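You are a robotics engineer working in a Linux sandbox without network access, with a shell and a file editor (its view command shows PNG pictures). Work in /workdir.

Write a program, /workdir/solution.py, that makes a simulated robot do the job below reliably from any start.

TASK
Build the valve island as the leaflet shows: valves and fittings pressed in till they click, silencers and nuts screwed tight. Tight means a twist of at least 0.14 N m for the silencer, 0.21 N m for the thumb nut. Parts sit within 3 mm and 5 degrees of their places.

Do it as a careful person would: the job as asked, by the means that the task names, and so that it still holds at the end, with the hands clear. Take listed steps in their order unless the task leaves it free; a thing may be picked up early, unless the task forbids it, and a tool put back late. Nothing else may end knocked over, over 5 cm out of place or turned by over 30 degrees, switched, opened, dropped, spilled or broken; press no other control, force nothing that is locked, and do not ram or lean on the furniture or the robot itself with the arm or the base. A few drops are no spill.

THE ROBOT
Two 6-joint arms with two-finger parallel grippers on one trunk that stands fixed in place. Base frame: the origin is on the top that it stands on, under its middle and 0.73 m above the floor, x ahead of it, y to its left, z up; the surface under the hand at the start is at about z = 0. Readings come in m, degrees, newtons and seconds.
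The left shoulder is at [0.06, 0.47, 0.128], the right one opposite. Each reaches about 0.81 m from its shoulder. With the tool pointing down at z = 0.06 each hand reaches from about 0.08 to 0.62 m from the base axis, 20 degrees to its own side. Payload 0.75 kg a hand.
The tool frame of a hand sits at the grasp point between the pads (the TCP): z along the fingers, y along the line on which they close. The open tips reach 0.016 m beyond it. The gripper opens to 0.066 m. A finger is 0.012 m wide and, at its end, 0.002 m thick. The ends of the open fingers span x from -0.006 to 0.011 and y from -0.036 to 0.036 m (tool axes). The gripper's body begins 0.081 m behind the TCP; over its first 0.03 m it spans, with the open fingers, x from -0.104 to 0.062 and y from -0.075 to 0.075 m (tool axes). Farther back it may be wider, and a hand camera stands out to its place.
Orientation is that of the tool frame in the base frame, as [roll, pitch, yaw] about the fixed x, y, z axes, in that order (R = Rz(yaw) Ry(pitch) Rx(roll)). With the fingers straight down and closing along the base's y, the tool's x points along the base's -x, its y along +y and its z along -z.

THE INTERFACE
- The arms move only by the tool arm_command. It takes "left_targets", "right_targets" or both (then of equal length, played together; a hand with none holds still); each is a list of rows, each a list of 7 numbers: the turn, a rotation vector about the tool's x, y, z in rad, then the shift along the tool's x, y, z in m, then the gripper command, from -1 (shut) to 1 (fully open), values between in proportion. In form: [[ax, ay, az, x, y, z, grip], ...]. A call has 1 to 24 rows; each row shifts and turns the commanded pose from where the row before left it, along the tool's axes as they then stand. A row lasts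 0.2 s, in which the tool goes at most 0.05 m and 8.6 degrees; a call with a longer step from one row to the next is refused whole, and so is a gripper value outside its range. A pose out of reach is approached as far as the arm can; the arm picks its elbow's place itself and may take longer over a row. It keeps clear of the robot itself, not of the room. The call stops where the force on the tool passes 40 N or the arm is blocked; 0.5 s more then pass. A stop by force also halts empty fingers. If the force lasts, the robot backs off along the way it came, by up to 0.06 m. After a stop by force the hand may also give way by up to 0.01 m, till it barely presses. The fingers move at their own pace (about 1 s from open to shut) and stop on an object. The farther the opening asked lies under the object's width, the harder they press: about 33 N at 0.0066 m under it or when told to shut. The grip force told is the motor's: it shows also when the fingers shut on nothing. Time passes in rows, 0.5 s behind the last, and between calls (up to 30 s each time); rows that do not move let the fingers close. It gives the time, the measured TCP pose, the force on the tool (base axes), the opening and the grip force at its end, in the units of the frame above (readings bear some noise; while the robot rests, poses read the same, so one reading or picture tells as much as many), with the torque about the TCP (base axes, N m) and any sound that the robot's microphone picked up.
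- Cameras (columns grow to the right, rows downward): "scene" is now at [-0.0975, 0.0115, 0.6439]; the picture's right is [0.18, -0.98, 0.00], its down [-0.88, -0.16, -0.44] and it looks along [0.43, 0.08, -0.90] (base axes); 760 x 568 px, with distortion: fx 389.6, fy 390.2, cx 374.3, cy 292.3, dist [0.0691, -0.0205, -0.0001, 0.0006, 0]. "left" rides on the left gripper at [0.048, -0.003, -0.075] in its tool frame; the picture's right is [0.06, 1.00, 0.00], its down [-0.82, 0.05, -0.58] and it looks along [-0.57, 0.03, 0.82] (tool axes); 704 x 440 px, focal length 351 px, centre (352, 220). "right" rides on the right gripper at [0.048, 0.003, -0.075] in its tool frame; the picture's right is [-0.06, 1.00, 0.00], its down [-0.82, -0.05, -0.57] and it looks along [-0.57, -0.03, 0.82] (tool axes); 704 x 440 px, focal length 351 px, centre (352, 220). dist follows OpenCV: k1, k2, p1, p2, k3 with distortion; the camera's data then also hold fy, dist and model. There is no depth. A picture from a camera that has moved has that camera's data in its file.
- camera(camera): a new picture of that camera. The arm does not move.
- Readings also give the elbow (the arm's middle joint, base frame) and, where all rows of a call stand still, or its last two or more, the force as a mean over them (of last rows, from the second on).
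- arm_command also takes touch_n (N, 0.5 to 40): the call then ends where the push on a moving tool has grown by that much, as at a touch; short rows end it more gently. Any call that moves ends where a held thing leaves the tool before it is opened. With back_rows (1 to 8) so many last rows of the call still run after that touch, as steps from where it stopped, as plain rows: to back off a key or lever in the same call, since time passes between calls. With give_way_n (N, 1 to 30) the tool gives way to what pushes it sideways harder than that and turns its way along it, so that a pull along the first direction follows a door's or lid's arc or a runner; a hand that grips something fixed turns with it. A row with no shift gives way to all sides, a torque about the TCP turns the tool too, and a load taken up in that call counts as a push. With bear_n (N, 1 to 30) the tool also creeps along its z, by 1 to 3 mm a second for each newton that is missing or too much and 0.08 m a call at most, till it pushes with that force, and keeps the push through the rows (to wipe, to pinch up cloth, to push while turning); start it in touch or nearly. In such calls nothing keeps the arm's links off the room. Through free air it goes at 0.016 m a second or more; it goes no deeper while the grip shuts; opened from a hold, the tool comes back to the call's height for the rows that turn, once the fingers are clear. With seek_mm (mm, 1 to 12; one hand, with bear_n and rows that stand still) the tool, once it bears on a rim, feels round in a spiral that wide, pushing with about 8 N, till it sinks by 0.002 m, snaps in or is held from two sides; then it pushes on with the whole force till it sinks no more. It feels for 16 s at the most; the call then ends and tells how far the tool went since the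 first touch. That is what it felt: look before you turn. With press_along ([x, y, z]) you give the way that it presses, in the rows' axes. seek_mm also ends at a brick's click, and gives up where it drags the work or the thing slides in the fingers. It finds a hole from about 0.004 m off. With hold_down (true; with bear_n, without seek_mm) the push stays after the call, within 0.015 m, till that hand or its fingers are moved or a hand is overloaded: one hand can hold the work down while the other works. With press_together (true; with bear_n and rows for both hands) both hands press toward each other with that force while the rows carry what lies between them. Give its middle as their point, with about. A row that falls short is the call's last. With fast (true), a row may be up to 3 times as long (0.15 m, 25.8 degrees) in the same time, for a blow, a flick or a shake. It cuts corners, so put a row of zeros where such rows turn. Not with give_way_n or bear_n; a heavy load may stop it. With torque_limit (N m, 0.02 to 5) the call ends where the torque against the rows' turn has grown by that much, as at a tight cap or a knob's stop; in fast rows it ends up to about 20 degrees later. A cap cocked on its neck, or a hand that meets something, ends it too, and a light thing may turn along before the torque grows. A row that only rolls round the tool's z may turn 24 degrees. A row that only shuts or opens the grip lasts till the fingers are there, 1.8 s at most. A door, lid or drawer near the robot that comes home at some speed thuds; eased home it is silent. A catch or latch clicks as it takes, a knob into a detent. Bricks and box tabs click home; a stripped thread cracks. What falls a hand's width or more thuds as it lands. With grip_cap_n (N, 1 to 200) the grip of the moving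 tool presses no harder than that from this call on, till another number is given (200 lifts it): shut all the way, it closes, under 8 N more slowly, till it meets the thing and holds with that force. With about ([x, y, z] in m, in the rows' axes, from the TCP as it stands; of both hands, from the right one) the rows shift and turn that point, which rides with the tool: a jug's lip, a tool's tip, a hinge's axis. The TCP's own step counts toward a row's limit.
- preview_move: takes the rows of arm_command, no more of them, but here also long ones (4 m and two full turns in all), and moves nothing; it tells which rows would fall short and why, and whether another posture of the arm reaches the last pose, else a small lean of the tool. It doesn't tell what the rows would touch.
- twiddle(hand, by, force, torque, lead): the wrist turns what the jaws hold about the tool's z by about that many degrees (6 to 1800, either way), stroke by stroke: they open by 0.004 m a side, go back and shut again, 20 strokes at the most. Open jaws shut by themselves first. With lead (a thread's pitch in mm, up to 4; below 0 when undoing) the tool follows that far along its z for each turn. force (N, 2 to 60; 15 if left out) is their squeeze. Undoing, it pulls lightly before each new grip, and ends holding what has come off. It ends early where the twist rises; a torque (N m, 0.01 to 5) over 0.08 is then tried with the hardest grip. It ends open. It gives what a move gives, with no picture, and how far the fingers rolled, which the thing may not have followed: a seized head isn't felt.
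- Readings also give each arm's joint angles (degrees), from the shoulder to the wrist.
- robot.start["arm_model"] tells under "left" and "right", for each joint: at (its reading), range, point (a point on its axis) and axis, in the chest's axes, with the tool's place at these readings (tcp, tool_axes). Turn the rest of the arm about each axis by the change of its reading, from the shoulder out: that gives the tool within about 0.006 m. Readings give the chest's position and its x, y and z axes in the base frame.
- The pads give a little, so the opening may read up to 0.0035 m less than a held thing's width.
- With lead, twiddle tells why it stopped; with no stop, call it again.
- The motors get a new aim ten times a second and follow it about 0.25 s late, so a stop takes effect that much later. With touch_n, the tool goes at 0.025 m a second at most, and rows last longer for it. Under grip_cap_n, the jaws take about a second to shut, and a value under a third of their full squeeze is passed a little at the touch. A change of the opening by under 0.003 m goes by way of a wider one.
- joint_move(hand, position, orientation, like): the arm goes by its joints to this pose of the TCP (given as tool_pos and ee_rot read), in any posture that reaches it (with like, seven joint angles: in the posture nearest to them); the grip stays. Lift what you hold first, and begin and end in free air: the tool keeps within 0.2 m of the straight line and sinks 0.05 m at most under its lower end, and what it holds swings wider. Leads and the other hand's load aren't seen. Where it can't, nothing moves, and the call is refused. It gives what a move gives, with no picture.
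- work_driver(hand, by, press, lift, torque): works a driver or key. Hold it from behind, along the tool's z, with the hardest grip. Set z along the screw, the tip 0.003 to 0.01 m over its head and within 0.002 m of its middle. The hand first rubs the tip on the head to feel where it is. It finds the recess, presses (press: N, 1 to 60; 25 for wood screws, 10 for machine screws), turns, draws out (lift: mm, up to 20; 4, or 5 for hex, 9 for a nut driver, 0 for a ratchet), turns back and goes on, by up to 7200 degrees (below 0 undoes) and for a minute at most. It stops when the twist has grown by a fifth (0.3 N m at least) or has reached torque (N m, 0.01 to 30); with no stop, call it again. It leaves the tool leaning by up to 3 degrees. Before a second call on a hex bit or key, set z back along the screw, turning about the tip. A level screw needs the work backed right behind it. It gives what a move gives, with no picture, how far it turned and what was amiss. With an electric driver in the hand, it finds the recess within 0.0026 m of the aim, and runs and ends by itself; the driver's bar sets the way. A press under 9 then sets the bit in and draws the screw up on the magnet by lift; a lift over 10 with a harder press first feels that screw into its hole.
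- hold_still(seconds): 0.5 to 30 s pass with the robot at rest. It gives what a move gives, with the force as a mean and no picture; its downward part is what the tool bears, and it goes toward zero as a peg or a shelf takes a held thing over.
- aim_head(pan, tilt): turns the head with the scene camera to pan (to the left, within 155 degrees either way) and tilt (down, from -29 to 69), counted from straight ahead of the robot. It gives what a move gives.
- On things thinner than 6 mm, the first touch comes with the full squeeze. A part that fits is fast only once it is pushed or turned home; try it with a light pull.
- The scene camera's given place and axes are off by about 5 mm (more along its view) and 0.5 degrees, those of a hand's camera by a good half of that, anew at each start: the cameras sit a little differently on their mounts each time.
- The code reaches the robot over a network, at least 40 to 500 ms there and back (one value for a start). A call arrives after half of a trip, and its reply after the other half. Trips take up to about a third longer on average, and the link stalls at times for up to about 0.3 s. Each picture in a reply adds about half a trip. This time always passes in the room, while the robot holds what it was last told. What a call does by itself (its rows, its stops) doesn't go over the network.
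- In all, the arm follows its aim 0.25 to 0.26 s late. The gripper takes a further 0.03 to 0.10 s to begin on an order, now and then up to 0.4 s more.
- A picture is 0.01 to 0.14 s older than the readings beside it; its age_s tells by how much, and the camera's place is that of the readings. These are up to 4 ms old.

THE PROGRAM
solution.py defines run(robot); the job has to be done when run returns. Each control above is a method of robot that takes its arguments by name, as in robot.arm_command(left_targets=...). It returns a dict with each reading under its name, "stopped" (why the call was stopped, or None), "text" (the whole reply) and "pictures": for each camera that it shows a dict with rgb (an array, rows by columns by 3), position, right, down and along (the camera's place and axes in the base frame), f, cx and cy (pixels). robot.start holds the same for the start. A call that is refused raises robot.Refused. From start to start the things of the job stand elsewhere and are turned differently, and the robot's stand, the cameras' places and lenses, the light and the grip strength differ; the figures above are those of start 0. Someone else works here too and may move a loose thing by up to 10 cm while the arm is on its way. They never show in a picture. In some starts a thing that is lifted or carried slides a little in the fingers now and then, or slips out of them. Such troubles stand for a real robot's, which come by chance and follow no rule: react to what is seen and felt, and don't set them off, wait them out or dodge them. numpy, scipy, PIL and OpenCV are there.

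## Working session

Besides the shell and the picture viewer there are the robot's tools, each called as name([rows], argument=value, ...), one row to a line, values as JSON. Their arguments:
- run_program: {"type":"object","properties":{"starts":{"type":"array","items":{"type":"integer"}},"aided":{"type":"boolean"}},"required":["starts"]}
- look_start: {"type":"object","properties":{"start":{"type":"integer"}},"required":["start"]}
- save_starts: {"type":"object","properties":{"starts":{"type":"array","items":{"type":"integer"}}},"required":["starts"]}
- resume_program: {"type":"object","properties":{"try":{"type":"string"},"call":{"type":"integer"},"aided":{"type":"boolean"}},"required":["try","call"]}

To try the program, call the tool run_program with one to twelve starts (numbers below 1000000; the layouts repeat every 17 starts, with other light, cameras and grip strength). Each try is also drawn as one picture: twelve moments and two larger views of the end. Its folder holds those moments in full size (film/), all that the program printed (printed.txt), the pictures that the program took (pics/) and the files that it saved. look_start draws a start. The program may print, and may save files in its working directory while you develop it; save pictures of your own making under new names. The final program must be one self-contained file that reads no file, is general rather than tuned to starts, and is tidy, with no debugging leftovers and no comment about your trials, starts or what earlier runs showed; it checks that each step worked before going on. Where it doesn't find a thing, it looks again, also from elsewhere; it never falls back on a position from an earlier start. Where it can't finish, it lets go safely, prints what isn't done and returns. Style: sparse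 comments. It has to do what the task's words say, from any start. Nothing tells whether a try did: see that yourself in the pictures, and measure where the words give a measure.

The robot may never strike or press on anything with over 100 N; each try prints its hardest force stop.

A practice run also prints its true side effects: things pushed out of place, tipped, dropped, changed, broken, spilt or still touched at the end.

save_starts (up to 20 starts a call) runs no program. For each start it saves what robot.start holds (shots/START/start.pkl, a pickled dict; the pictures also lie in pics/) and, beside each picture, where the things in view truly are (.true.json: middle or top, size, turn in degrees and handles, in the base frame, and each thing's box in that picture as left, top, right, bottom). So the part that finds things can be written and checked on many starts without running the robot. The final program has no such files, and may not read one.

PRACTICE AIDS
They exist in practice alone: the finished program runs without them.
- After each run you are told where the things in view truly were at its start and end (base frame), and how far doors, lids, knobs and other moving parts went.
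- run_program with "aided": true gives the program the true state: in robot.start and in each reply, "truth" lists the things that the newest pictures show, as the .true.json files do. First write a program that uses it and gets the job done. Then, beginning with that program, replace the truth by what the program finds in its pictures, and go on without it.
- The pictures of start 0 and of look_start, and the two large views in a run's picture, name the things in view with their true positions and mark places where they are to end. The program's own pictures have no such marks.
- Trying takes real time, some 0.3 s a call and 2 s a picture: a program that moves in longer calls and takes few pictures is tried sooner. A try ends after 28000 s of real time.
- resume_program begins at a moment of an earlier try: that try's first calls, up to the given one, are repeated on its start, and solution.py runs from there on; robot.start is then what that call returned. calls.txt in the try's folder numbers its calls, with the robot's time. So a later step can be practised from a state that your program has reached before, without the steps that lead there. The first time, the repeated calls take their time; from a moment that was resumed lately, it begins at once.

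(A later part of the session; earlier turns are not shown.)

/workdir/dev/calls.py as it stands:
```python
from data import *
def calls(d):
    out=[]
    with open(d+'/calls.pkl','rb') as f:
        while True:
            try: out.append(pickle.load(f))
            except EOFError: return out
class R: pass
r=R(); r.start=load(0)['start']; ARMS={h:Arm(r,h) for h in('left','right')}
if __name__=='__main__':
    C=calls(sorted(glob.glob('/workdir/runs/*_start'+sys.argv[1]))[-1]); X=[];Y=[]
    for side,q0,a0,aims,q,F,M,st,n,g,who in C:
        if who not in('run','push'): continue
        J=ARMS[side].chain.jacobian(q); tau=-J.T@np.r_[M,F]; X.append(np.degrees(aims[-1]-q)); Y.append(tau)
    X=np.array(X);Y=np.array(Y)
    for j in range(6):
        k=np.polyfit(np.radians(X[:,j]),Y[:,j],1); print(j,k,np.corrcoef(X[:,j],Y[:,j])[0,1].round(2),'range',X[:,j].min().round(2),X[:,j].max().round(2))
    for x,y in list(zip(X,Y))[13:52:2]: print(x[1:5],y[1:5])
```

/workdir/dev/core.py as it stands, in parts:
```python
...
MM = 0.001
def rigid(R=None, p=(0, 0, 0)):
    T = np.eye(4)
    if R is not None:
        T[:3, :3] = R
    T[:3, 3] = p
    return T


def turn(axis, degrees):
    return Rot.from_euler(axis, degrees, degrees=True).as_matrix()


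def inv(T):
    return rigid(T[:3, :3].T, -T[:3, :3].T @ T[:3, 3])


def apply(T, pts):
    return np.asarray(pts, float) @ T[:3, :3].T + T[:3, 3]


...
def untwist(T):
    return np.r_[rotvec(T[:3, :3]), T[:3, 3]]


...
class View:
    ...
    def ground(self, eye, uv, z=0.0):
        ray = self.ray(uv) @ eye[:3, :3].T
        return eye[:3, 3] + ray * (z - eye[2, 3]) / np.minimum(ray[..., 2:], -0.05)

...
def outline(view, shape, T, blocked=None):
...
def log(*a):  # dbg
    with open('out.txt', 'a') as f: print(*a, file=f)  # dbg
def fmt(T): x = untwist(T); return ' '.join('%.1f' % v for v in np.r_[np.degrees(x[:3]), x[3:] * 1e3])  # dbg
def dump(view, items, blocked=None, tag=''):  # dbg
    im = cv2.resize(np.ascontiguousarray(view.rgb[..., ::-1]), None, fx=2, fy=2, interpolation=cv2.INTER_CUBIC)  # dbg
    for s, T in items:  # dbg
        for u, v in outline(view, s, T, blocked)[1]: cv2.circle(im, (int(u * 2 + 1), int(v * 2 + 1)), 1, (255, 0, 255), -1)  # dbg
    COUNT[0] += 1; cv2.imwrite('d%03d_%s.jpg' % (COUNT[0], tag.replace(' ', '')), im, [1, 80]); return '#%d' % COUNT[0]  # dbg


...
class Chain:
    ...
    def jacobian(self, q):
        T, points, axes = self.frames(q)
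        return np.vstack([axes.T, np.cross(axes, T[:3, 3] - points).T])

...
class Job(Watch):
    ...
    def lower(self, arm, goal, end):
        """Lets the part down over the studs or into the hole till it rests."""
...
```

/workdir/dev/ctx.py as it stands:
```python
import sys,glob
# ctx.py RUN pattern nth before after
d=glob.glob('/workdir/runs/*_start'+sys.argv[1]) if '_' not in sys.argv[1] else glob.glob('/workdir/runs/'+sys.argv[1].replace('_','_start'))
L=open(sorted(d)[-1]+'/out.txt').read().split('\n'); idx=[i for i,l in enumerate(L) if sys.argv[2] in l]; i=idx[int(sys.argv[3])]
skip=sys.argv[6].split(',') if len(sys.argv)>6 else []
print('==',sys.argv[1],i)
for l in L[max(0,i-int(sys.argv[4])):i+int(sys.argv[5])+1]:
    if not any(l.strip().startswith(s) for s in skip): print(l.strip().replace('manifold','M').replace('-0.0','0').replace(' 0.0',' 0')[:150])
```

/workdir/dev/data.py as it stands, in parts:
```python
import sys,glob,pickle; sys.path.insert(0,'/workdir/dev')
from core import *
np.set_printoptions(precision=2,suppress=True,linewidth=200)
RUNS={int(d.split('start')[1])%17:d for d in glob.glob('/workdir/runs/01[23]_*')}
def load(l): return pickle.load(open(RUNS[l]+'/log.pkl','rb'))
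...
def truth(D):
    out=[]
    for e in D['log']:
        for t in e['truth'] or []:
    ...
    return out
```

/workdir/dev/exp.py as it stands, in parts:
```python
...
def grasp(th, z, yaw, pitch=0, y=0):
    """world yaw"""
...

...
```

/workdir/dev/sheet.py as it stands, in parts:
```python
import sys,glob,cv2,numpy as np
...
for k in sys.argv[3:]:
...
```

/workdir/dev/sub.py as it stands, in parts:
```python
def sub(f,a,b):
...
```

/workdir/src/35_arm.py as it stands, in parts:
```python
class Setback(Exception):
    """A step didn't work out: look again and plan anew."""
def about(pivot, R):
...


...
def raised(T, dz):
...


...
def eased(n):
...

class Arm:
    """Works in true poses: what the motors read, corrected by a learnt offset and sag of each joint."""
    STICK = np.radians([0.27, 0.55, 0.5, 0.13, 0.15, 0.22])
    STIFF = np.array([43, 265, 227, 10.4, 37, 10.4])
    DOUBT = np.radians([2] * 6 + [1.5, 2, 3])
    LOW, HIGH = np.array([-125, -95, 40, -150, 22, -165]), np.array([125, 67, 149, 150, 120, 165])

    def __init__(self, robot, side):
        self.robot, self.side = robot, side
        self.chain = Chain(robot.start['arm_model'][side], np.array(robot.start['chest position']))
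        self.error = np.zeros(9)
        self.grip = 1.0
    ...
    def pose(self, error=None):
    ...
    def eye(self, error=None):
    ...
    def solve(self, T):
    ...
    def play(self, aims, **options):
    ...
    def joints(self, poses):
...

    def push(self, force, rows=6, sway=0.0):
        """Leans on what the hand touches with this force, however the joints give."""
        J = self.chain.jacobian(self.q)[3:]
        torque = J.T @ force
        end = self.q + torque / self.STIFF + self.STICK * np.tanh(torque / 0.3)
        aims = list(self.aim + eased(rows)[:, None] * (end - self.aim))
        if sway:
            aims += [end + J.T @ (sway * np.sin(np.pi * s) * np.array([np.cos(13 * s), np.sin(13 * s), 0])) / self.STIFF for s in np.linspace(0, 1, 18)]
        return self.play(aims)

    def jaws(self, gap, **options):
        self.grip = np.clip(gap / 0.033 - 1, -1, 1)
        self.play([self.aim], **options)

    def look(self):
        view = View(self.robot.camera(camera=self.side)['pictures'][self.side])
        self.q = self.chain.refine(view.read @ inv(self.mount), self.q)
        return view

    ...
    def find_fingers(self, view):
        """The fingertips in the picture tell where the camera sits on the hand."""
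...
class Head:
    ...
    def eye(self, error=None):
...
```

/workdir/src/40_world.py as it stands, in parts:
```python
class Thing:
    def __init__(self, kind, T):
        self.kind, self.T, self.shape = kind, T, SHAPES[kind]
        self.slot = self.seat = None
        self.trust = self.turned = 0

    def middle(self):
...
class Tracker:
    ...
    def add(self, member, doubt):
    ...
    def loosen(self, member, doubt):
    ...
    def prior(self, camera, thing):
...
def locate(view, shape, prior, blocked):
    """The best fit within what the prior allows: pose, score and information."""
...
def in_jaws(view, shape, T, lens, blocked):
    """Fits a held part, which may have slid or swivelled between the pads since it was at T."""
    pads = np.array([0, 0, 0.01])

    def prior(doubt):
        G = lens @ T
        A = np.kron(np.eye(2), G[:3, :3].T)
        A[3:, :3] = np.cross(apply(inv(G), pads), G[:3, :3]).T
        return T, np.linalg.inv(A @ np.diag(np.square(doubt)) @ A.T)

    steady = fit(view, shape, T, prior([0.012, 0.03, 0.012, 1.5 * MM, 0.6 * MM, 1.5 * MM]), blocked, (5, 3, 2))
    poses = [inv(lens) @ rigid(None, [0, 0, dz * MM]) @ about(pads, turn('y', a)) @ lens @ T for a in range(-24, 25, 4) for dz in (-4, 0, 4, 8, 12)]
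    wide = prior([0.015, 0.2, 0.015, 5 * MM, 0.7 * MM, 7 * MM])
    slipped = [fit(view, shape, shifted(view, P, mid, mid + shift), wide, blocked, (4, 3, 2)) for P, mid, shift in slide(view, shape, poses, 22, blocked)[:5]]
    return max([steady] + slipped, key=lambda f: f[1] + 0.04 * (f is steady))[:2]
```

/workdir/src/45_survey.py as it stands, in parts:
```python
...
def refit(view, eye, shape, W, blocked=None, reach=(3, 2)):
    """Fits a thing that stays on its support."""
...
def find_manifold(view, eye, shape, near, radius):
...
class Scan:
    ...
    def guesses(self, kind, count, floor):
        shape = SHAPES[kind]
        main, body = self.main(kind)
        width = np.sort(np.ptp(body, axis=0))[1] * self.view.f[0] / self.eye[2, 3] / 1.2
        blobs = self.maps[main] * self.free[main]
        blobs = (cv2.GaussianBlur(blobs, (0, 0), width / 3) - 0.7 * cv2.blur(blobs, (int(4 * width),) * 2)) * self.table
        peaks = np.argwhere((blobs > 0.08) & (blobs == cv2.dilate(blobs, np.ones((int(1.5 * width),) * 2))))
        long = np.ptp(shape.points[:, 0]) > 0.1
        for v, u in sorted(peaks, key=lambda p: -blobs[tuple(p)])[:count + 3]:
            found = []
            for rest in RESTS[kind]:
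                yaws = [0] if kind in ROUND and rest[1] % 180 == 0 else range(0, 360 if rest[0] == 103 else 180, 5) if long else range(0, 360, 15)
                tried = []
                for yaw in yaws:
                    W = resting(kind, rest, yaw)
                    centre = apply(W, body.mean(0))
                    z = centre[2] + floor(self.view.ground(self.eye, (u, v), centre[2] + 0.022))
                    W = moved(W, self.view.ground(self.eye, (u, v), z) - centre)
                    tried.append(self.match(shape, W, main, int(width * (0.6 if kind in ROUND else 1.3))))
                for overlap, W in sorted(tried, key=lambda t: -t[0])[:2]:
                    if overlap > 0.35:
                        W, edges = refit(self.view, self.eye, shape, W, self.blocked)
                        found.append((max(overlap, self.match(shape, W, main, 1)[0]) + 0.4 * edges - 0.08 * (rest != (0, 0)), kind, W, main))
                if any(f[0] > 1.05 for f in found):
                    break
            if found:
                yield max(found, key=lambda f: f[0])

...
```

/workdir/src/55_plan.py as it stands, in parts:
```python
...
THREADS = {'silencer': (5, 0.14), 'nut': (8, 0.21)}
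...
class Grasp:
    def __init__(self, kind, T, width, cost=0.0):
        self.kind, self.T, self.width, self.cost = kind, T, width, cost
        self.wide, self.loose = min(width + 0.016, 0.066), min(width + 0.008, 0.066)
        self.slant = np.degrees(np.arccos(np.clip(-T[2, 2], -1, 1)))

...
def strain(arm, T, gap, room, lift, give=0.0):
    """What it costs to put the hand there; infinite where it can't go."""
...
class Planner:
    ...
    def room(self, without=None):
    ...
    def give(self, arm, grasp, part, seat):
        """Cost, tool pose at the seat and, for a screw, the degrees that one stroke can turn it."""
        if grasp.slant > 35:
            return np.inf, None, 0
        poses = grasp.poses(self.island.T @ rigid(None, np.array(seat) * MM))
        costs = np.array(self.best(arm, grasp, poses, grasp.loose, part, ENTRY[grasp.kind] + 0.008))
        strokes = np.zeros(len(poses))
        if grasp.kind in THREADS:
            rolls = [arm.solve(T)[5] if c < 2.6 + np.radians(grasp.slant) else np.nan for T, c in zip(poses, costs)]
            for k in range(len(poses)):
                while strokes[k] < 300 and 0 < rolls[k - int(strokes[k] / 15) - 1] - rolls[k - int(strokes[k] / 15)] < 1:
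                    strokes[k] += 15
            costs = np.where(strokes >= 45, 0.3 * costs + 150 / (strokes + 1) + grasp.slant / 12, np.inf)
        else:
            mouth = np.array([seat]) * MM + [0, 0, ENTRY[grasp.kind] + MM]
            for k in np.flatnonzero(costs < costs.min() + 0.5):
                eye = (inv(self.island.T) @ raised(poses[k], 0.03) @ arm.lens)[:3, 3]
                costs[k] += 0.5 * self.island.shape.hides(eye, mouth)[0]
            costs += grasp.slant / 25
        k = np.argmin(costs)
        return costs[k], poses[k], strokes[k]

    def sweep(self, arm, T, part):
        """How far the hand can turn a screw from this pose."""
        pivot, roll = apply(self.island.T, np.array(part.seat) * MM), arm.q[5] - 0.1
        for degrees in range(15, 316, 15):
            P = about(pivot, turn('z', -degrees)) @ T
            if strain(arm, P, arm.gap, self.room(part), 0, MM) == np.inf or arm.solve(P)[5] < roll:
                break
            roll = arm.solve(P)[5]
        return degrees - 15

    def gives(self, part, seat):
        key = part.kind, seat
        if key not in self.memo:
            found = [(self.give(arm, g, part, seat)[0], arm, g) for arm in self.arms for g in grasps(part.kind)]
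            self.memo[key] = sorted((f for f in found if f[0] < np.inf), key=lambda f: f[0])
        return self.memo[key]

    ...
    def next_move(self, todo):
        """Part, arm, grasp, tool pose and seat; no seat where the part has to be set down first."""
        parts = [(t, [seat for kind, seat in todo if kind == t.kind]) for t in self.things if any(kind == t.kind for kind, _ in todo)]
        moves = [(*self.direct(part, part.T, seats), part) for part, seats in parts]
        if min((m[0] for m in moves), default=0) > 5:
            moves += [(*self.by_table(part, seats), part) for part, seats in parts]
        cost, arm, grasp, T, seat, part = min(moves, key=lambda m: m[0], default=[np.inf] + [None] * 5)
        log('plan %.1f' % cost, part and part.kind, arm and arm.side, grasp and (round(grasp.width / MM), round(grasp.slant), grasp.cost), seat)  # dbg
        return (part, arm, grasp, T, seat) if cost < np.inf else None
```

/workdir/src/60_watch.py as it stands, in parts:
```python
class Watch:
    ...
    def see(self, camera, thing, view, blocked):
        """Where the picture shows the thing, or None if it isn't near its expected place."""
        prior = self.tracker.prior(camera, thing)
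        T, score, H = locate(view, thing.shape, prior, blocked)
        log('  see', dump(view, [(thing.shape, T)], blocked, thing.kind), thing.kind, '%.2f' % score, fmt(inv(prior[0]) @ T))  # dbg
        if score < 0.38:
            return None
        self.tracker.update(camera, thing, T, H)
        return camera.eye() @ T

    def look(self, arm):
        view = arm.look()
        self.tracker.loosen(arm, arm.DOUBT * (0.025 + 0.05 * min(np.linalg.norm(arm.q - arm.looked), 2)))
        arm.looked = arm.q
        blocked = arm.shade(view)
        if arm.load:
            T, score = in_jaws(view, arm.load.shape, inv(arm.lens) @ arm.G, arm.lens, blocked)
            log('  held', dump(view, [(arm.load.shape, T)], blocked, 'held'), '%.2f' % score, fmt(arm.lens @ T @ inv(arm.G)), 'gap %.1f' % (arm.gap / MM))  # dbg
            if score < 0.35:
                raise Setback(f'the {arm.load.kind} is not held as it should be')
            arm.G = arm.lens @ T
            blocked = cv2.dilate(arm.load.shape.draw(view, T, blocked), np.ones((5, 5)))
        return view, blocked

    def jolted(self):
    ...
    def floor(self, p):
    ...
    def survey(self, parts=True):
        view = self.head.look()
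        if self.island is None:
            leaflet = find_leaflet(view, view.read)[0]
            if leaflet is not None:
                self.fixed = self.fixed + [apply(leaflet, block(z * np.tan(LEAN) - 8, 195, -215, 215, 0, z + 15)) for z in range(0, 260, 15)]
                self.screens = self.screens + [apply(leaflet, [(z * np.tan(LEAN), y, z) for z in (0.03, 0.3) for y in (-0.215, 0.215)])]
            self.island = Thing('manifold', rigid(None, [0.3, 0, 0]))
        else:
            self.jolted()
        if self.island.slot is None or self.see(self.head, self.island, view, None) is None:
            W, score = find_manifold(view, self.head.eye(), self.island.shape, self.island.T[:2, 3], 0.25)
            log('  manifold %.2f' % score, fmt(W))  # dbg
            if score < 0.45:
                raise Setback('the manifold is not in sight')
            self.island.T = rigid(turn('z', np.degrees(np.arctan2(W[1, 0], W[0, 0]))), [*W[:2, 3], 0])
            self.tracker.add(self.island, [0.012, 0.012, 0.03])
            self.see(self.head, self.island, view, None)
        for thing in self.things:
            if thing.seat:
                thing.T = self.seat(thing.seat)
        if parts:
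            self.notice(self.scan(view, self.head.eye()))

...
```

View /workdir/start0/pics/000_scene.png

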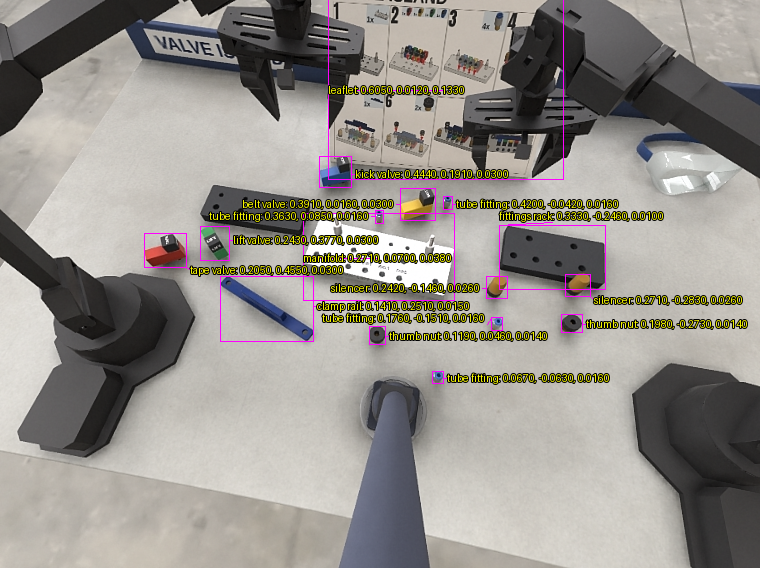

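```bash
cd /workdir && for d in runs/015_*; do grep -n -B3 "held th" $d/out.txt | grep -v SETBACK | cut -c1-130 | sed "s/^/${d:14} /"; done | head -50; head -c 600 runs/016_start49/calls.txt
```

```text
37 559-  miss -0.1 0.1 -0.2 -18.8 -5.7 20.0
37 560-  see #300 silencer 0.67 0.1 -0.1 0.1 0.1 0.1 0.6
37 561-  miss -0.2 0.2 0.6 -0.1 0.8 0.1
37 562:STOP stopped in row 6 (left hand): the held thing left the tool; the commanded pose is now the measured one
39 194-  miss -0.3 0.2 0.4 0.1 0.3 0.3
39 195-  held #105 0.34 -0.4 -4.4 -1.7 7.1 -3.2 16.4 gap 50.0
39 197:STOP stopped in row 1 (right hand): the held thing left the tool; the commanded pose is now the measured one
39 --
39 611-  see #330 manifold 0.51 -0.0 0.0 0.0 0.1 0.1 -0.1
39 612-  stroke 2415 11 9 1 1 1 2 5 2 1 11 8 3 gap 25.3 drag 0.06
39 613-  see #331 manifold 0.51 -0.1 0.0 -0.1 0.3 -0.1 -0.1
39 614:STOP stopped in row 3 (right hand): the held thing left the tool; the commanded pose is now the measured one
42 184-  miss 0.3 0.0 -0.4 19.1 -0.3 19.3
42 185-  see #103 lift 0.60 -0.0 -0.2 -0.2 -0.8 -0.1 -0.3
42 186-  miss 0.1 0.2 -0.0 -0.5 -0.5 -0.1
42 187:STOP stopped in row 6 (left hand): the held thing left the tool; the commanded pose is now the measured one
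42 --
42 474-  miss 0.4 -0.3 0.4 -0.2 0.4 -0.2
42 475-  held #253 0.58 -0.0 5.1 -0.0 -3.8 0.1 -8.2 gap 6.0
42 476-  set down 0.0 -0.0 120.0 120.0 0.0 0.0
42 477:STOP stopped in row 1 (right hand): the held thing left the tool; the commanded pose is now the measured one
1 1.2 s aim_head
2 4.7 s arm_command
3 7.8 s arm_command
4 12.5 s arm_command
5 12.7 s camera
6 20.1 s arm_command
7 20.3 s camera
8 24.2 s arm_command
9 24.4 s camera
10 29.6 s arm_command
11 29.8 s camera
12 31.6 s arm_command
13 34.5 s arm_command
14 35.9 s arm_command
15 36.1 s camera
16 38.9 s arm_command
17 40.8 s arm_command
18 42.6 s arm_command
19 44.5 s arm_command
20 46.3 s arm_command
21 48.2 s arm_command
22 50.0 s arm_command
23 51.9 s arm_command
24 53.8 s arm_command
25 55.6 s arm_command
26 57.5 s arm_command
27 59.3 s arm_command
28 61.2 s arm_command
29 63.0 s arm_command
30
```

```bash
cd /workdir/dev && cat > c2.py <<'E'
from calls import *
import collections
C=calls('/workdir/runs/016_start49'); print(len(C),collections.Counter(c[-1] for c in C))
for side in ('left','right'):
  for j in range(6):
    rows=[]
    for s,q0,a0,aims,q,F,M,st,n,g,who in C:
        if s!=side or who!='track' or len(aims)<2: continue
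        d=aims[-1][j]-aims[-2][j]; tot=q[j]-q0[j]
        if abs(tot)>.02 and d*tot>0: rows.append((np.sign(tot),np.degrees(aims[-1][j]-q[j])))
    rows=np.array(rows)
    if len(rows): print(side,j,len(rows),[np.round(np.percentile(rows[rows[:,0]==k,1],[10,50,90]),2) for k in (-1,1) if (rows[:,0]==k).any()])
E
python c2.py; cat e2.py | head -40
```

```text
78 Counter({'push': 28, 'run': 24, 'track': 21, 'relax': 4, 'jaws': 1})
left 0 9 [array([-0.44, -0.35, -0.17]), array([-0.38,  0.28, 32.2 ])]
left 1 20 [array([-8.82, -0.74, -0.49]), array([0.23, 0.57, 0.77])]
left 2 20 [array([-0.8 , -0.39, -0.1 ]), array([0.26, 0.48, 0.79])]
left 3 12 [array([-0.22, -0.06,  0.06]), array([-0.62, -0.05,  0.35])]
left 4 20 [array([-0.62, -0.17, -0.02]), array([-0.05,  0.12,  0.43])]
left 5 15 [array([-0.59, -0.21,  0.03]), array([-0.23,  0.1 ,  7.11])]
right 0 1 [array([0.58, 0.58, 0.58])]
right 1 1 [array([-0.69, -0.69, -0.69])]
right 2 1 [array([0.02, 0.02, 0.02])]
right 4 1 [array([0.27, 0.27, 0.27])]
right 5 1 [array([0.74, 0.74, 0.74])]


def run(robot):
    j = Job(robot); j.park(); j.survey(False)
    arm = j.arms[0]; j.calibrate(arm); arm.jaws(0)
    for yaw, pitch in ((-45, 0), (-45, 20), (45, 20), (45, -20)):
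        T = pointing(apply(j.island.T, [-.07, -.02, .024]), yaw, pitch) @ rigid(None, [0, 0, -.016])
        j.travel(arm, raised(T, .04)); j.see_island(arm); arm.line(raised(T, .003), .005)
        for k in range(3): arm.push([0, 0, -3])
        P = arm.pose(); a0 = arm.aim.copy()
        log('pose', yaw, pitch, np.degrees(arm.q))
        for d in (2, 4, 6, 8, 4, 0):
            arm.play(np.linspace(arm.aim, a0 + arm.solve(raised(P, -d * MM)) - arm.solve(P), 4)[1:].tolist() + [a0 + arm.solve(raised(P, -d * MM)) - arm.solve(P)] * 3)
            log(' d', d, fmt(inv(rigid(None, P[:3, 3])) @ arm.pose() @ inv(rigid(P[:3, :3]))), arm.force, arm.reply['left_torque'])
        for f in (6, 10, 14, 18):
            arm.push([0, 0, -f]); log(' f', f, fmt(inv(rigid(None, P[:3, 3])) @ arm.pose() @ inv(rigid(P[:3, :3]))), arm.force, arm.reply['left_torque'])
        M = j.see_island(arm)
        arm.relax(); j.see_island(arm)
```

```bash
cd /workdir && grep DONE runs/015_start44/out.txt | awk '{print $2,$(NF-2),$NF}' | xargs; ls runs/015_start45 | grep -v '^d[0-9]' ; cat dev/sub.py; python dev/ctx.py 44 DONE 4 32 0 see,scan,cal
```

```text
kick 110 116.1 lift 190 197.6 tape 290 299.0 belt 507 532.5 fitting 603 624.5 fitting 684 692.2 fitting 758 759.8 fitting 869 848.9 silencer 1088 1046.5 silencer 1570 1482.5 rail 1654 1558.3 nut 2001 1816.4 nut 2349 2054.5
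calls.txt
film
film.png
out.txt
pics
printed.txt
solution.py
def sub(f,a,b):
    f='/workdir/src/'+f; s=open(f).read(); assert s.count(a)==1,(f,a,s.count(a)); open(f,'w').write(s.replace(a,b))
== 44 196
plan 1.6 fitting right (15, 0, 0) (48, -36, 13)
overlap 0.94
miss 0.1 -0.2 -0.1 0.3 0.8 27.0
miss 0 -0.3 0 -0.6 0.3 -1.8
held #86 0.75 0 -0.5 0 0 -0.1 -0.4 gap 13.6
give 1.8 (48, -36, 13) slant 1
held #87 0.77 0 -0.1 0 0.1 0 -0.1 gap 13.6
rel -0.4 0.1 -0.2 -0.6 -4.5 58.7
held #89 0.74 0 0 0 0 0 0 gap 13.6
rel -0.6 -0.7 0.2 -0.9 0.3 31.6
held #91 0.69 0 0 0 0 0 0 gap 13.6
rel -0.1 -0.5 0.1 1.0 0.6 13.6
held #93 0.67 0 0 0 0 0 0 gap 13.6
rel 0.2 0 0.1 0.5 1.6 15.6
held #95 0.70 0.1 0 0 0 0 0 gap 13.6
rel 0 0.1 0.1 -0.8 0.3 17.1
down 0 0.2 0.2 0.4 -0.3 8.4 [0.5 0.8 3.5]
feel -0.2 0.2 0.3 0.3 -0.2 7.0 [-0.3  2.3  3.9]
press 6 -0.4 -0.1 0.2 0.5 -0.3 4.3 [1.  1.9 5.4] False
press 10 -0.5 -0.4 0 0.2 -0.3 3.3 [ 1.8  2.2 12.7] False
press 14 -0.5 -0.8 -0.1 0.1 -0.1 -0.9 [ 0.6  2.7 12.5] True
seated #98 0.71 -0.5 0.3 0 -0.1 -0.1 -0.4
DONE fitting (48, -36, 13) real 603 sim 624.5
```

```bash
cd /workdir && python dev/ctx.py 48 "SETBACK the manifold" 0 42 3 held,scan,cal; grep -E "stroke|DONE|give" runs/015_start44/out.txt | tail -45 | cut -c1-110
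```

```text
== 48 480
see #225 M 0.42 -0.1 0 0.7 -0.4 -1.3 0.3
stroke 1800 3 2 7 10 gap 26.6 drag 03
see #226 M 0.45 0.2 0 0.2 -0.2 -0.5 0.2
stroke 2100 3 5 4 3 9 8 8 gap 27.0 drag 03
see #227 M 0.43 0 0.1 0.4 -0.9 -1.1 -0.1
stroke 2370 4 7 5 1 5 7 7 3 3 8 6 3 2 5 6 10 12 13 18 23 27 30 gap 26.6 drag 03
see #228 M 0.68 0.2 0 0 2.9 -0.1 0
seated #229 0.53 -0.1 -0.2 0 0 0.1 -1.8
DONE nut (-88, 30, 55.5) real 1985 sim 1504.9
see #230 M 0.70 -0.3 0 -0.1 -1.6 -1.0 -0.1
plan 1.3 nut right (28, 0, 0) (88, 30, 55.5)
see #232 nut 0.73 -0.1 -0.1 -0.1 12.8 -8.7 -1.2
overlap 0.96
see #233 nut 0.72 -0.1 -0.1 0 -0.2 0.4 -0.6
miss -0.1 0.1 0.2 -0.4 0.1 29.7
see #234 nut 0.67 0 -0.2 0 0.1 0.2 -0.1
miss -0.1 -0.3 0.3 -0.2 0.2 0.8
give 0.8 (88, 30, 55.5) slant 2
see #237 M 0.63 -0.6 0.3 0.3 -4.1 -0.7 0.2
rel 1.7 -0.6 -0.2 -1.2 5.7 54.7
see #239 M 0.61 -0.3 -0.1 -0.1 0.2 0.2 0.5
rel 0 0 -0.2 0.7 1.5 40.9
see #241 M 0.59 0.1 0 0 -0.3 0.3 0.1
rel 0.5 -0.9 0 2.6 1.8 22.7
see #243 M 0.59 0 0 0 0.2 -0.2 -0.1
rel -0.1 -0.3 -0.1 0.8 0.3 26.0
down -0.1 0.1 0 -0.7 0.4 18.2 [-0.2  1.2  1.9]
feel -0.1 0 0.2 0.6 -0.8 14.2 [1.9 3.7 1.6]
lower -0.2 0.2 0 0.5 -0.9 8.3 [0.6 2.5 1.7]
rests -0.2 0.3 -0.1 0.1 -0.7 6.6 [1.9 2.5 4.8]
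stroke 300 3 8 8 1 gap 26.6 drag 03
see #244 M 0.57 -0.3 0.1 -0.6 -0.1 -1.5 0
stroke 600 7 3 3 6 gap 26.6 drag 03
see #245 M 0.59 -0.1 0 -1.0 0.4 -2.0 0
stroke 900 4 3 7 2 gap 26.6 drag 04
see #246 M 0.16 0 -0.2 0.4 -0.1 -0.3 -0.4
SETBACK the M is not where it was
see #247 M 0.42 -0.1 -0.2 -4.5 0.1 -3.4 -0.2
see #249 M 0.22 -0.1 -0.1 -0.3 0.2 -0.7 0.3
  stroke 1425 2 4 3 4 2 0 4 3 6 5 4 9 9 8 4 5 3 13 10 gap 22.4 drag 0.06
  stroke 1445 29 31 gap 22.4 drag 0.05
DONE silencer (112, -26, 15) real 1088 sim 1046.5
  give 3.8 (-112, -26, 15) slant 24
  stroke 105 1 5 gap 22.4 drag 0.05
  stroke 195 1 gap 22.4 drag 0.05
  stroke 285 5 gap 22.4 drag 0.05
  stroke 375 -6 gap 22.4 drag 0.05
  stroke 465 -2 gap 24.4 drag 0.05
  stroke 555 -9 gap 24.4 drag 0.05
  stroke 645 -4 gap 22.4 drag 0.05
  stroke 735 -6 gap 24.4 drag 0.05
  stroke 825 -3 gap 22.4 drag 0.05
  stroke 915 8 gap 24.4 drag 0.05
  stroke 1005 -3 gap 22.4 drag 0.05
  stroke 1095 -4 gap 22.4 drag 0.05
  stroke 1185 4 gap 24.0 drag 0.05
  stroke 1275 2 2 -2 2 -5 1 gap 24.0 drag 0.05
  stroke 1365 5 -2 -2 1 2 1 gap 22.4 drag 0.05
  stroke 1455 -3 7 7 0 -4 -3 gap 24.0 drag 0.05
  stroke 1545 -3 8 7 8 5 30 gap 22.4 drag 0.05
  stroke 1565 30 24 gap 22.4 drag 0.05
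DONE silencer (-112, -26, 15) real 1570 sim 1482.5
  give 1.0 (0, 30, 50) slant 1
DONE rail (0, 30, 50) real 1654 sim 1558.3
  give 0.8 (-88, 30, 55.5) slant 1
  stroke 300 -1 0 1 1 gap 26.4 drag 0.07
  stroke 600 1 4 1 0 gap 26.4 drag 0.07
  stroke 900 5 -6 3 1 gap 26.4 drag 0.07
  stroke 1200 1 -1 3 6 gap 26.4 drag 0.06
  stroke 1500 2 4 12 7 4 gap 26.4 drag 0.06
  stroke 1800 3 5 4 6 gap 26.4 drag 0.06
  stroke 2100 3 3 3 7 3 2 7 gap 26.4 drag 0.05
  stroke 2400 4 6 6 3 4 6 4 5 6 4 0 0 3 7 4 10 8 12 9 12 20 20 23 25 36 27 gap 26.4 drag 0.06
DONE nut (-88, 30, 55.5) real 2001 sim 1816.4
  give 0.8 (88, 30, 55.5) slant 1
  stroke 300 1 9 9 4 3 gap 26.4 drag 0.05
  stroke 600 7 2 4 7 gap 26.4 drag 0.05
  stroke 900 3 7 7 7 gap 26.8 drag 0.05
  stroke 1200 8 2 8 8 gap 26.4 drag 0.05
  stroke 1500 2 4 6 9 gap 26.4 drag 0.05
  stroke 1800 4 8 -1 7 gap 26.8 drag 0.05
  stroke 2100 4 9 9 11 10 14 17 12 15 15 12 12 15 13 gap 26.4 drag 0.05
  stroke 2175 14 17 18 19 15 21 22 21 23 24 22 25 26 gap 26.4 drag 0.05
DONE nut (88, 30, 55.5) real 2349 sim 2054.5
```

```bash
cd /workdir && python dev/sheet.py 0.45 2 48/226 48/244 48/245 48/246
```

```text
(no output)
```

View /workdir/v/a.png

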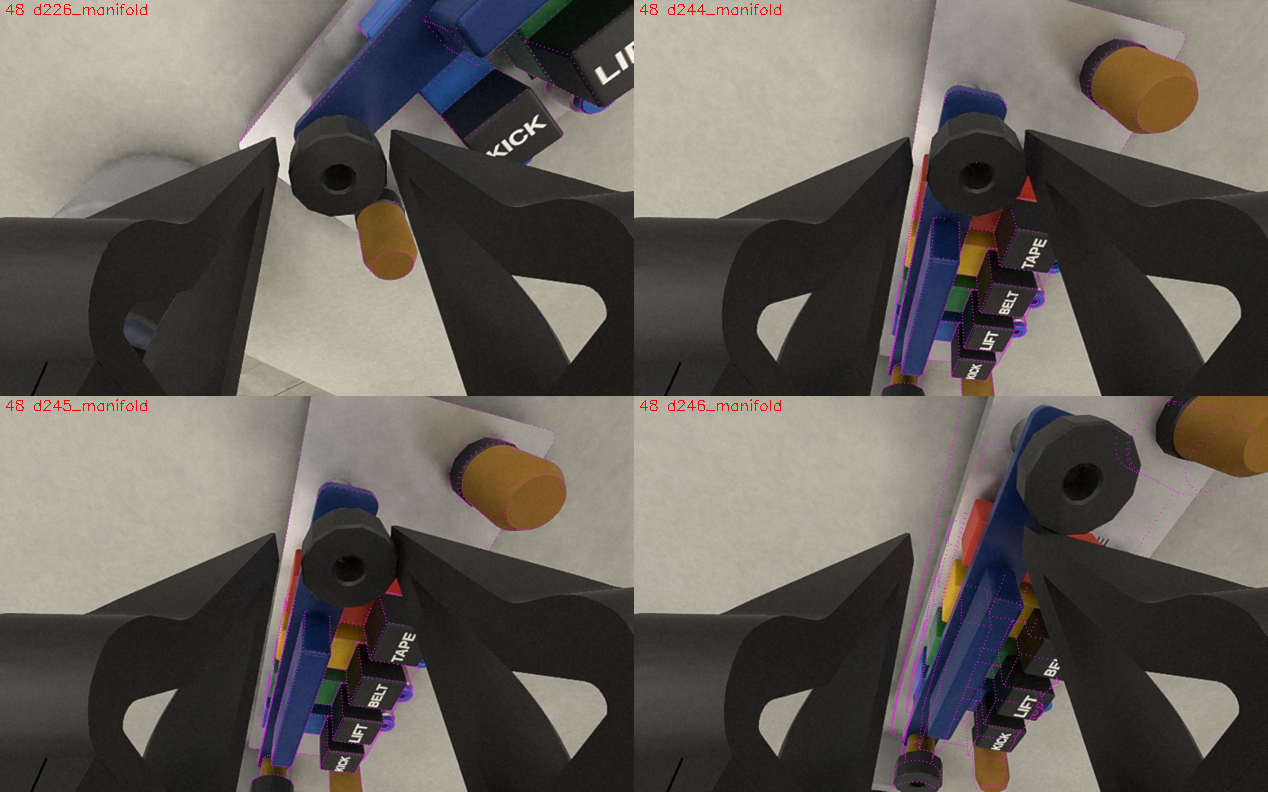

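```bash
cd /workdir/dev && cat > c3.py <<'E'
from calls import *
for h in('left','right'):
    m=r.start['arm_model'][h]; p=np.array(m['point'][-1]); a=np.array(m['axis'][-1]); d=np.array(m['tcp'])-p
    print(h,np.round(np.array(m['tool_axes'])@(d-a*(d@a))*1e3,2),np.array(m['tool_axes'])@a)
for l in range(17):
    s=load(l)['start']; o=[]
    for h in('left','right'):
        rr=R(); rr.start=s; A=Arm(rr,h); sc=A.find_fingers(View(s['pictures'][h])); o.append('%.2f '%sc+fmt(A.lens@inv(A.mount)))
    print(l,*o,sep=' | ')
E
python c3.py; grep -h "see" ../runs/015_start49/out.txt | grep manifold | tail -22 | cut -c7-
```

```text
left [-0.1  -0.02 -0.  ] [-0. -0. -1.]
right [-0.08 -0.01 -0.01] [0. 0. 1.]
0 | 0.69 -0.0 -0.0 -0.1 -1.3 0.5 0.9 | 0.73 0.1 0.0 0.0 -1.9 1.8 1.2
1 | 0.68 0.2 -0.0 -0.2 -3.5 2.3 1.3 | 0.72 0.2 0.0 -0.2 2.7 -1.0 -2.2
2 | 0.69 -0.0 0.0 0.0 -3.1 0.1 4.3 | 0.67 0.0 -0.0 -0.0 -5.4 -2.7 8.4
3 | 0.66 -0.2 -0.0 0.2 -3.3 3.9 4.7 | 0.64 0.0 0.0 -0.0 -2.1 0.6 2.4
4 | 0.66 -0.2 -0.0 0.2 -1.6 -0.5 0.3 | 0.66 0.1 -0.1 -0.1 5.0 -0.8 -6.9
5 | 0.61 0.0 -0.0 0.0 -1.5 -0.6 0.5 | 0.66 0.1 -0.0 -0.0 -0.3 1.1 -0.5
6 | 0.70 -0.1 -0.0 0.1 -2.1 -0.2 1.7 | 0.72 0.1 0.0 -0.1 -3.5 -1.1 4.5
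7 | 0.59 -0.1 0.0 0.0 -1.6 0.2 -2.9 | 0.65 0.0 -0.0 -0.0 -1.8 3.2 -3.1
8 | 0.71 0.2 -0.0 -0.3 -2.8 2.2 -2.0 | 0.63 -0.1 -0.1 0.1 -0.4 -4.6 -3.9
9 | 0.70 -0.1 0.0 0.1 1.1 1.0 2.6 | 0.64 0.3 0.0 -0.3 4.9 0.5 -3.7
10 | 0.61 -0.0 -0.0 0.1 -0.4 -3.9 -1.4 | 0.60 0.1 -0.1 -0.2 -1.3 -0.7 2.4
11 | 0.69 -0.1 -0.0 0.1 -0.2 0.8 2.2 | 0.66 0.0 -0.0 -0.1 2.2 -0.4 -4.2
12 | 0.65 0.1 -0.1 -0.1 -1.8 1.8 1.2 | 0.67 -0.2 0.0 0.2 0.2 -0.5 -0.7
13 | 0.58 0.2 -0.1 -0.2 2.5 0.5 -3.6 | 0.72 -0.0 0.0 0.1 1.5 3.1 -2.0
14 | 0.64 -0.1 0.0 0.1 -0.9 0.1 2.2 | 0.71 -0.1 -0.0 0.2 -2.0 -3.3 -2.5
15 | 0.68 -0.0 -0.1 0.1 -1.8 -2.0 0.2 | 0.66 0.0 -0.0 -0.0 0.2 0.6 -0.3
16 | 0.65 -0.1 -0.0 0.1 -0.3 2.4 -3.8 | 0.71 -0.1 -0.0 0.0 -0.3 1.0 3.8
#250 manifold 0.66 -0.0 -0.2 0.1 -0.3 0.0 0.1
#252 manifold 0.66 -0.0 -0.1 0.1 -0.2 -0.3 0.1
#254 manifold 0.66 -0.0 -0.2 0.0 0.2 -0.0 0.3
#256 manifold 0.67 -0.0 -0.1 -0.0 -0.2 0.3 -0.4
#257 manifold 0.56 -0.3 -0.1 -0.3 1.1 -0.5 0.2
#258 manifold 0.60 -0.2 -0.2 -0.1 0.2 -0.2 0.1
#259 manifold 0.59 -0.2 -0.1 -0.0 0.0 -0.1 0.1
#260 manifold 0.60 -0.1 -0.1 0.0 0.1 0.0 -0.1
#261 manifold 0.58 -0.2 -0.1 -0.0 -0.1 -0.1 0.2
#262 manifold 0.58 -0.1 -0.1 0.0 -0.1 -0.2 0.2
#263 manifold 0.61 -0.1 -0.1 -0.0 0.3 0.1 0.2
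#264 manifold 0.61 -0.1 -0.0 -0.0 -0.1 -0.4 -0.0
#265 manifold 0.63 -0.1 -0.0 0.0 0.1 0.2 0.1
#266 manifold 0.60 -0.1 -0.0 0.0 -0.0 0.2 0.2
#267 manifold 0.60 0.2 -0.0 -0.2 0.4 -0.2 -0.2
#268 manifold 0.60 -0.1 -0.0 -0.0 -0.1 -0.4 -0.2
#269 manifold 0.59 0.1 -0.0 -0.3 0.4 -0.1 0.1
#270 manifold 0.61 -0.1 -0.0 -0.2 0.0 -0.9 0.0
#271 manifold 0.60 -0.1 0.0 -0.1 0.2 -0.1 0.3
#272 manifold 0.59 -0.2 -0.0 -0.0 0.0 -0.1 -0.3
#273 manifold 0.62 -0.0 0.1 -0.0 0.0 -0.2 -0.2
#274 manifold 0.66 0.4 0.2 -0.2 -0.3 1.8 0.5
```

```bash
cd /workdir/dev && cat > p5.py <<'E'
from sub import sub
sub('35_arm.py',"STIFF = np.array([43, 265, 227, 10.4, 37, 10.4])","STIFF = np.array([109, 255, 215, 49, 68, 50])")
s=open('/workdir/src/35_arm.py').read()
a=s.index("    def push("); b=s.index("    def jaws(")
s=s[:a]+'''    def push(self, force, goal=None, sway=0.0):
        """Bears down with this force, in line with the goal, and may feel round in a spiral meanwhile."""
        q = self.q if goal is None else self.joints([raised(goal, (self.pose() - goal)[2, 3])])[0]
        J = self.chain.jacobian(q)
        torque = -force * J[5]
        end = q + torque / self.STIFF + self.STICK * np.tanh(torque / 0.3)
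        aims = list(self.aim + eased(6)[:, None] * (end - self.aim))
        if sway:
            s = np.linspace(0, 1, 22)[:, None]
            ring = sway * np.sin(np.pi * s) * np.hstack([np.cos(13 * s), np.sin(13 * s)]) @ np.linalg.pinv(J)[:, 3:5].T
            aims += [*(q + ring + torque / self.STIFF + self.STICK * np.tanh(np.gradient(ring, axis=0) / 3e-4)), end, end]
        return self.play(aims)

'''+s[b:]
open('/workdir/src/35_arm.py','w').write(s)
sub('35_arm.py','''        view = View(self.robot.camera(camera=self.side)['pictures'][self.side])
''','''        reply = self.robot.camera(camera=self.side)
        self.heard += reply['text'].lower()
        view = View(reply['pictures'][self.side])
''')
sub('40_world.py','''    return max([steady] + slipped, key=lambda f: f[1] + 0.04 * (f is steady))[:2]''','''
    def evidence(found):
        miss = untwist(inv(T) @ found[0])
        return (found[1] - 0.3) * outline(view, shape, found[0], blocked)[3].sum() / size - 0.012 * miss @ wide[1] @ miss + 0.04 * (found is steady)

    size = max(outline(view, shape, T, blocked)[3].sum(), 10)
    return max([steady] + slipped, key=evidence)[:2]''')
sub('40_world.py',"        self.trust = self.turned = 0\n","        self.trust = self.turned = self.tries = 0\n")
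sub('45_survey.py',"z = centre[2] + floor(self.view.ground(self.eye, (u, v), centre[2] + 0.022))","z = centre[2] + ('rack' not in kind) * floor(self.view.ground(self.eye, (u, v), centre[2] + 0.022))")
sub('55_plan.py',"self.wide, self.loose = min(width + 0.016, 0.066), min(width + 0.008, 0.066)","self.wide, self.loose = min(width + 0.016, 0.066), min(width + (0.014 if kind in THREADS else 0.008), 0.066)")
sub('55_plan.py',"            costs += grasp.slant / 25\n","            costs += grasp.slant / 25 + 2 * (grasp.slant > 25)\n")
s=open('/workdir/src/55_plan.py').read()
a=s.index("    def sweep("); b=s.index("    def gives(")
s=s[:a]+'''    def sweep(self, arm, part, way):
        """How far the hand can turn round a screw from where it is: clockwise (1) or back (-1)."""
        T, pivot, roll = arm.pose(), apply(self.island.T, np.array(part.seat) * MM), arm.q[5] - 0.1 * way
        for degrees in range(15, 316, 15):
            P = about(pivot, turn('z', -degrees * way)) @ T
            if strain(arm, P, arm.gap, self.room(part), 0, MM) == np.inf or (arm.solve(P)[5] - roll) * way < 0:
                break
            roll = arm.solve(P)[5]
        return degrees - 15

'''+s[b:]
open('/workdir/src/55_plan.py','w').write(s)
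sub('55_plan.py',"        parts = [(t, [seat for kind","        with open('plans.pkl', 'ab') as f: pickle.dump(([a.error for a in self.arms], self.fixed, self.island.T, [(t.kind, t.T, t.trust) for t in self.things], self.failures, todo), f)  # dbg\n        parts = [(t, [seat for kind")
sub('60_watch.py','''        T, score, H = locate(view, thing.shape, prior, blocked)
''','''        T, score, H = locate(view, thing.shape, prior, blocked)
        if score < 0.5 and thing is self.island:
            P = self.tracker.P.copy()
            self.tracker.loosen(thing, [0.01, 0.01, 0.08])
            wider = locate(view, thing.shape, self.tracker.prior(camera, thing), blocked)
            log('  wider %.2f %.2f' % (score, wider[1]))  # dbg
            if wider[1] > score + 0.06:
                T, score, H = wider
            else:
                self.tracker.P = P
''')
sub('60_watch.py','''            if score < 0.35:
''','''            if score < 0.35 or arm.gap < arm.grasp.width - 5 * MM:
''')
sub('60_watch.py','''        else:
            self.jolted()
        if self.island.slot is None or self.see(self.head, self.island, view, None) is None:
            W, score = find_manifold(view, self.head.eye(), self.island.shape, self.island.T[:2, 3], 0.25)
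            log('  manifold %.2f' % score, fmt(W))  # dbg
            if score < 0.45:
                raise Setback('the manifold is not in sight')
            self.island.T = rigid(turn('z', np.degrees(np.arctan2(W[1, 0], W[0, 0]))), [*W[:2, 3], 0])
            self.tracker.add(self.island, [0.012, 0.012, 0.03])
            self.see(self.head, self.island, view, None)
''','''        kept = 0 if self.island.slot is None else refit(view, self.head.eye(), self.island.shape, self.island.T)[1]
        if kept < 0.62:
            W, score = find_manifold(view, self.head.eye(), self.island.shape, self.island.T[:2, 3], 0.25)
            log('  manifold %.2f %.2f' % (kept, score), fmt(W))  # dbg
            if max(kept, score) < 0.45:
                raise Setback('the manifold is not in sight')
            if score > kept + 0.03:
                self.island.T = rigid(turn('z', np.degrees(np.arctan2(W[1, 0], W[0, 0]))), [*W[:2, 3], 0])
                self.tracker.add(self.island, [0.012, 0.012, 0.03])
        self.jolted()
        self.see(self.head, self.island, view, None)
''')
E
python p5.py; grep -h "see.*manifold" ../runs/015_start{35,40,44}/out.txt | wc -l; for d in ../runs/015_*; do grep -B1 "  scan" $d/out.txt | grep "see.*manifold" | awk '{print $4}' | sort -n | sed -n '1p;3p;$p' | xargs; done
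```

```text
454
0.66 0.66 0.76
0.72 0.73 0.82
0.65 0.65 0.74
0.62 0.65 0.80
0.61 0.62 0.81
0.66 0.69 0.81
0.70 0.74 0.79
0.73 0.74 0.75
0.68 0.70 0.75
0.42 0.49 0.83
0.64 0.68 0.75
0.59 0.59 0.87
```

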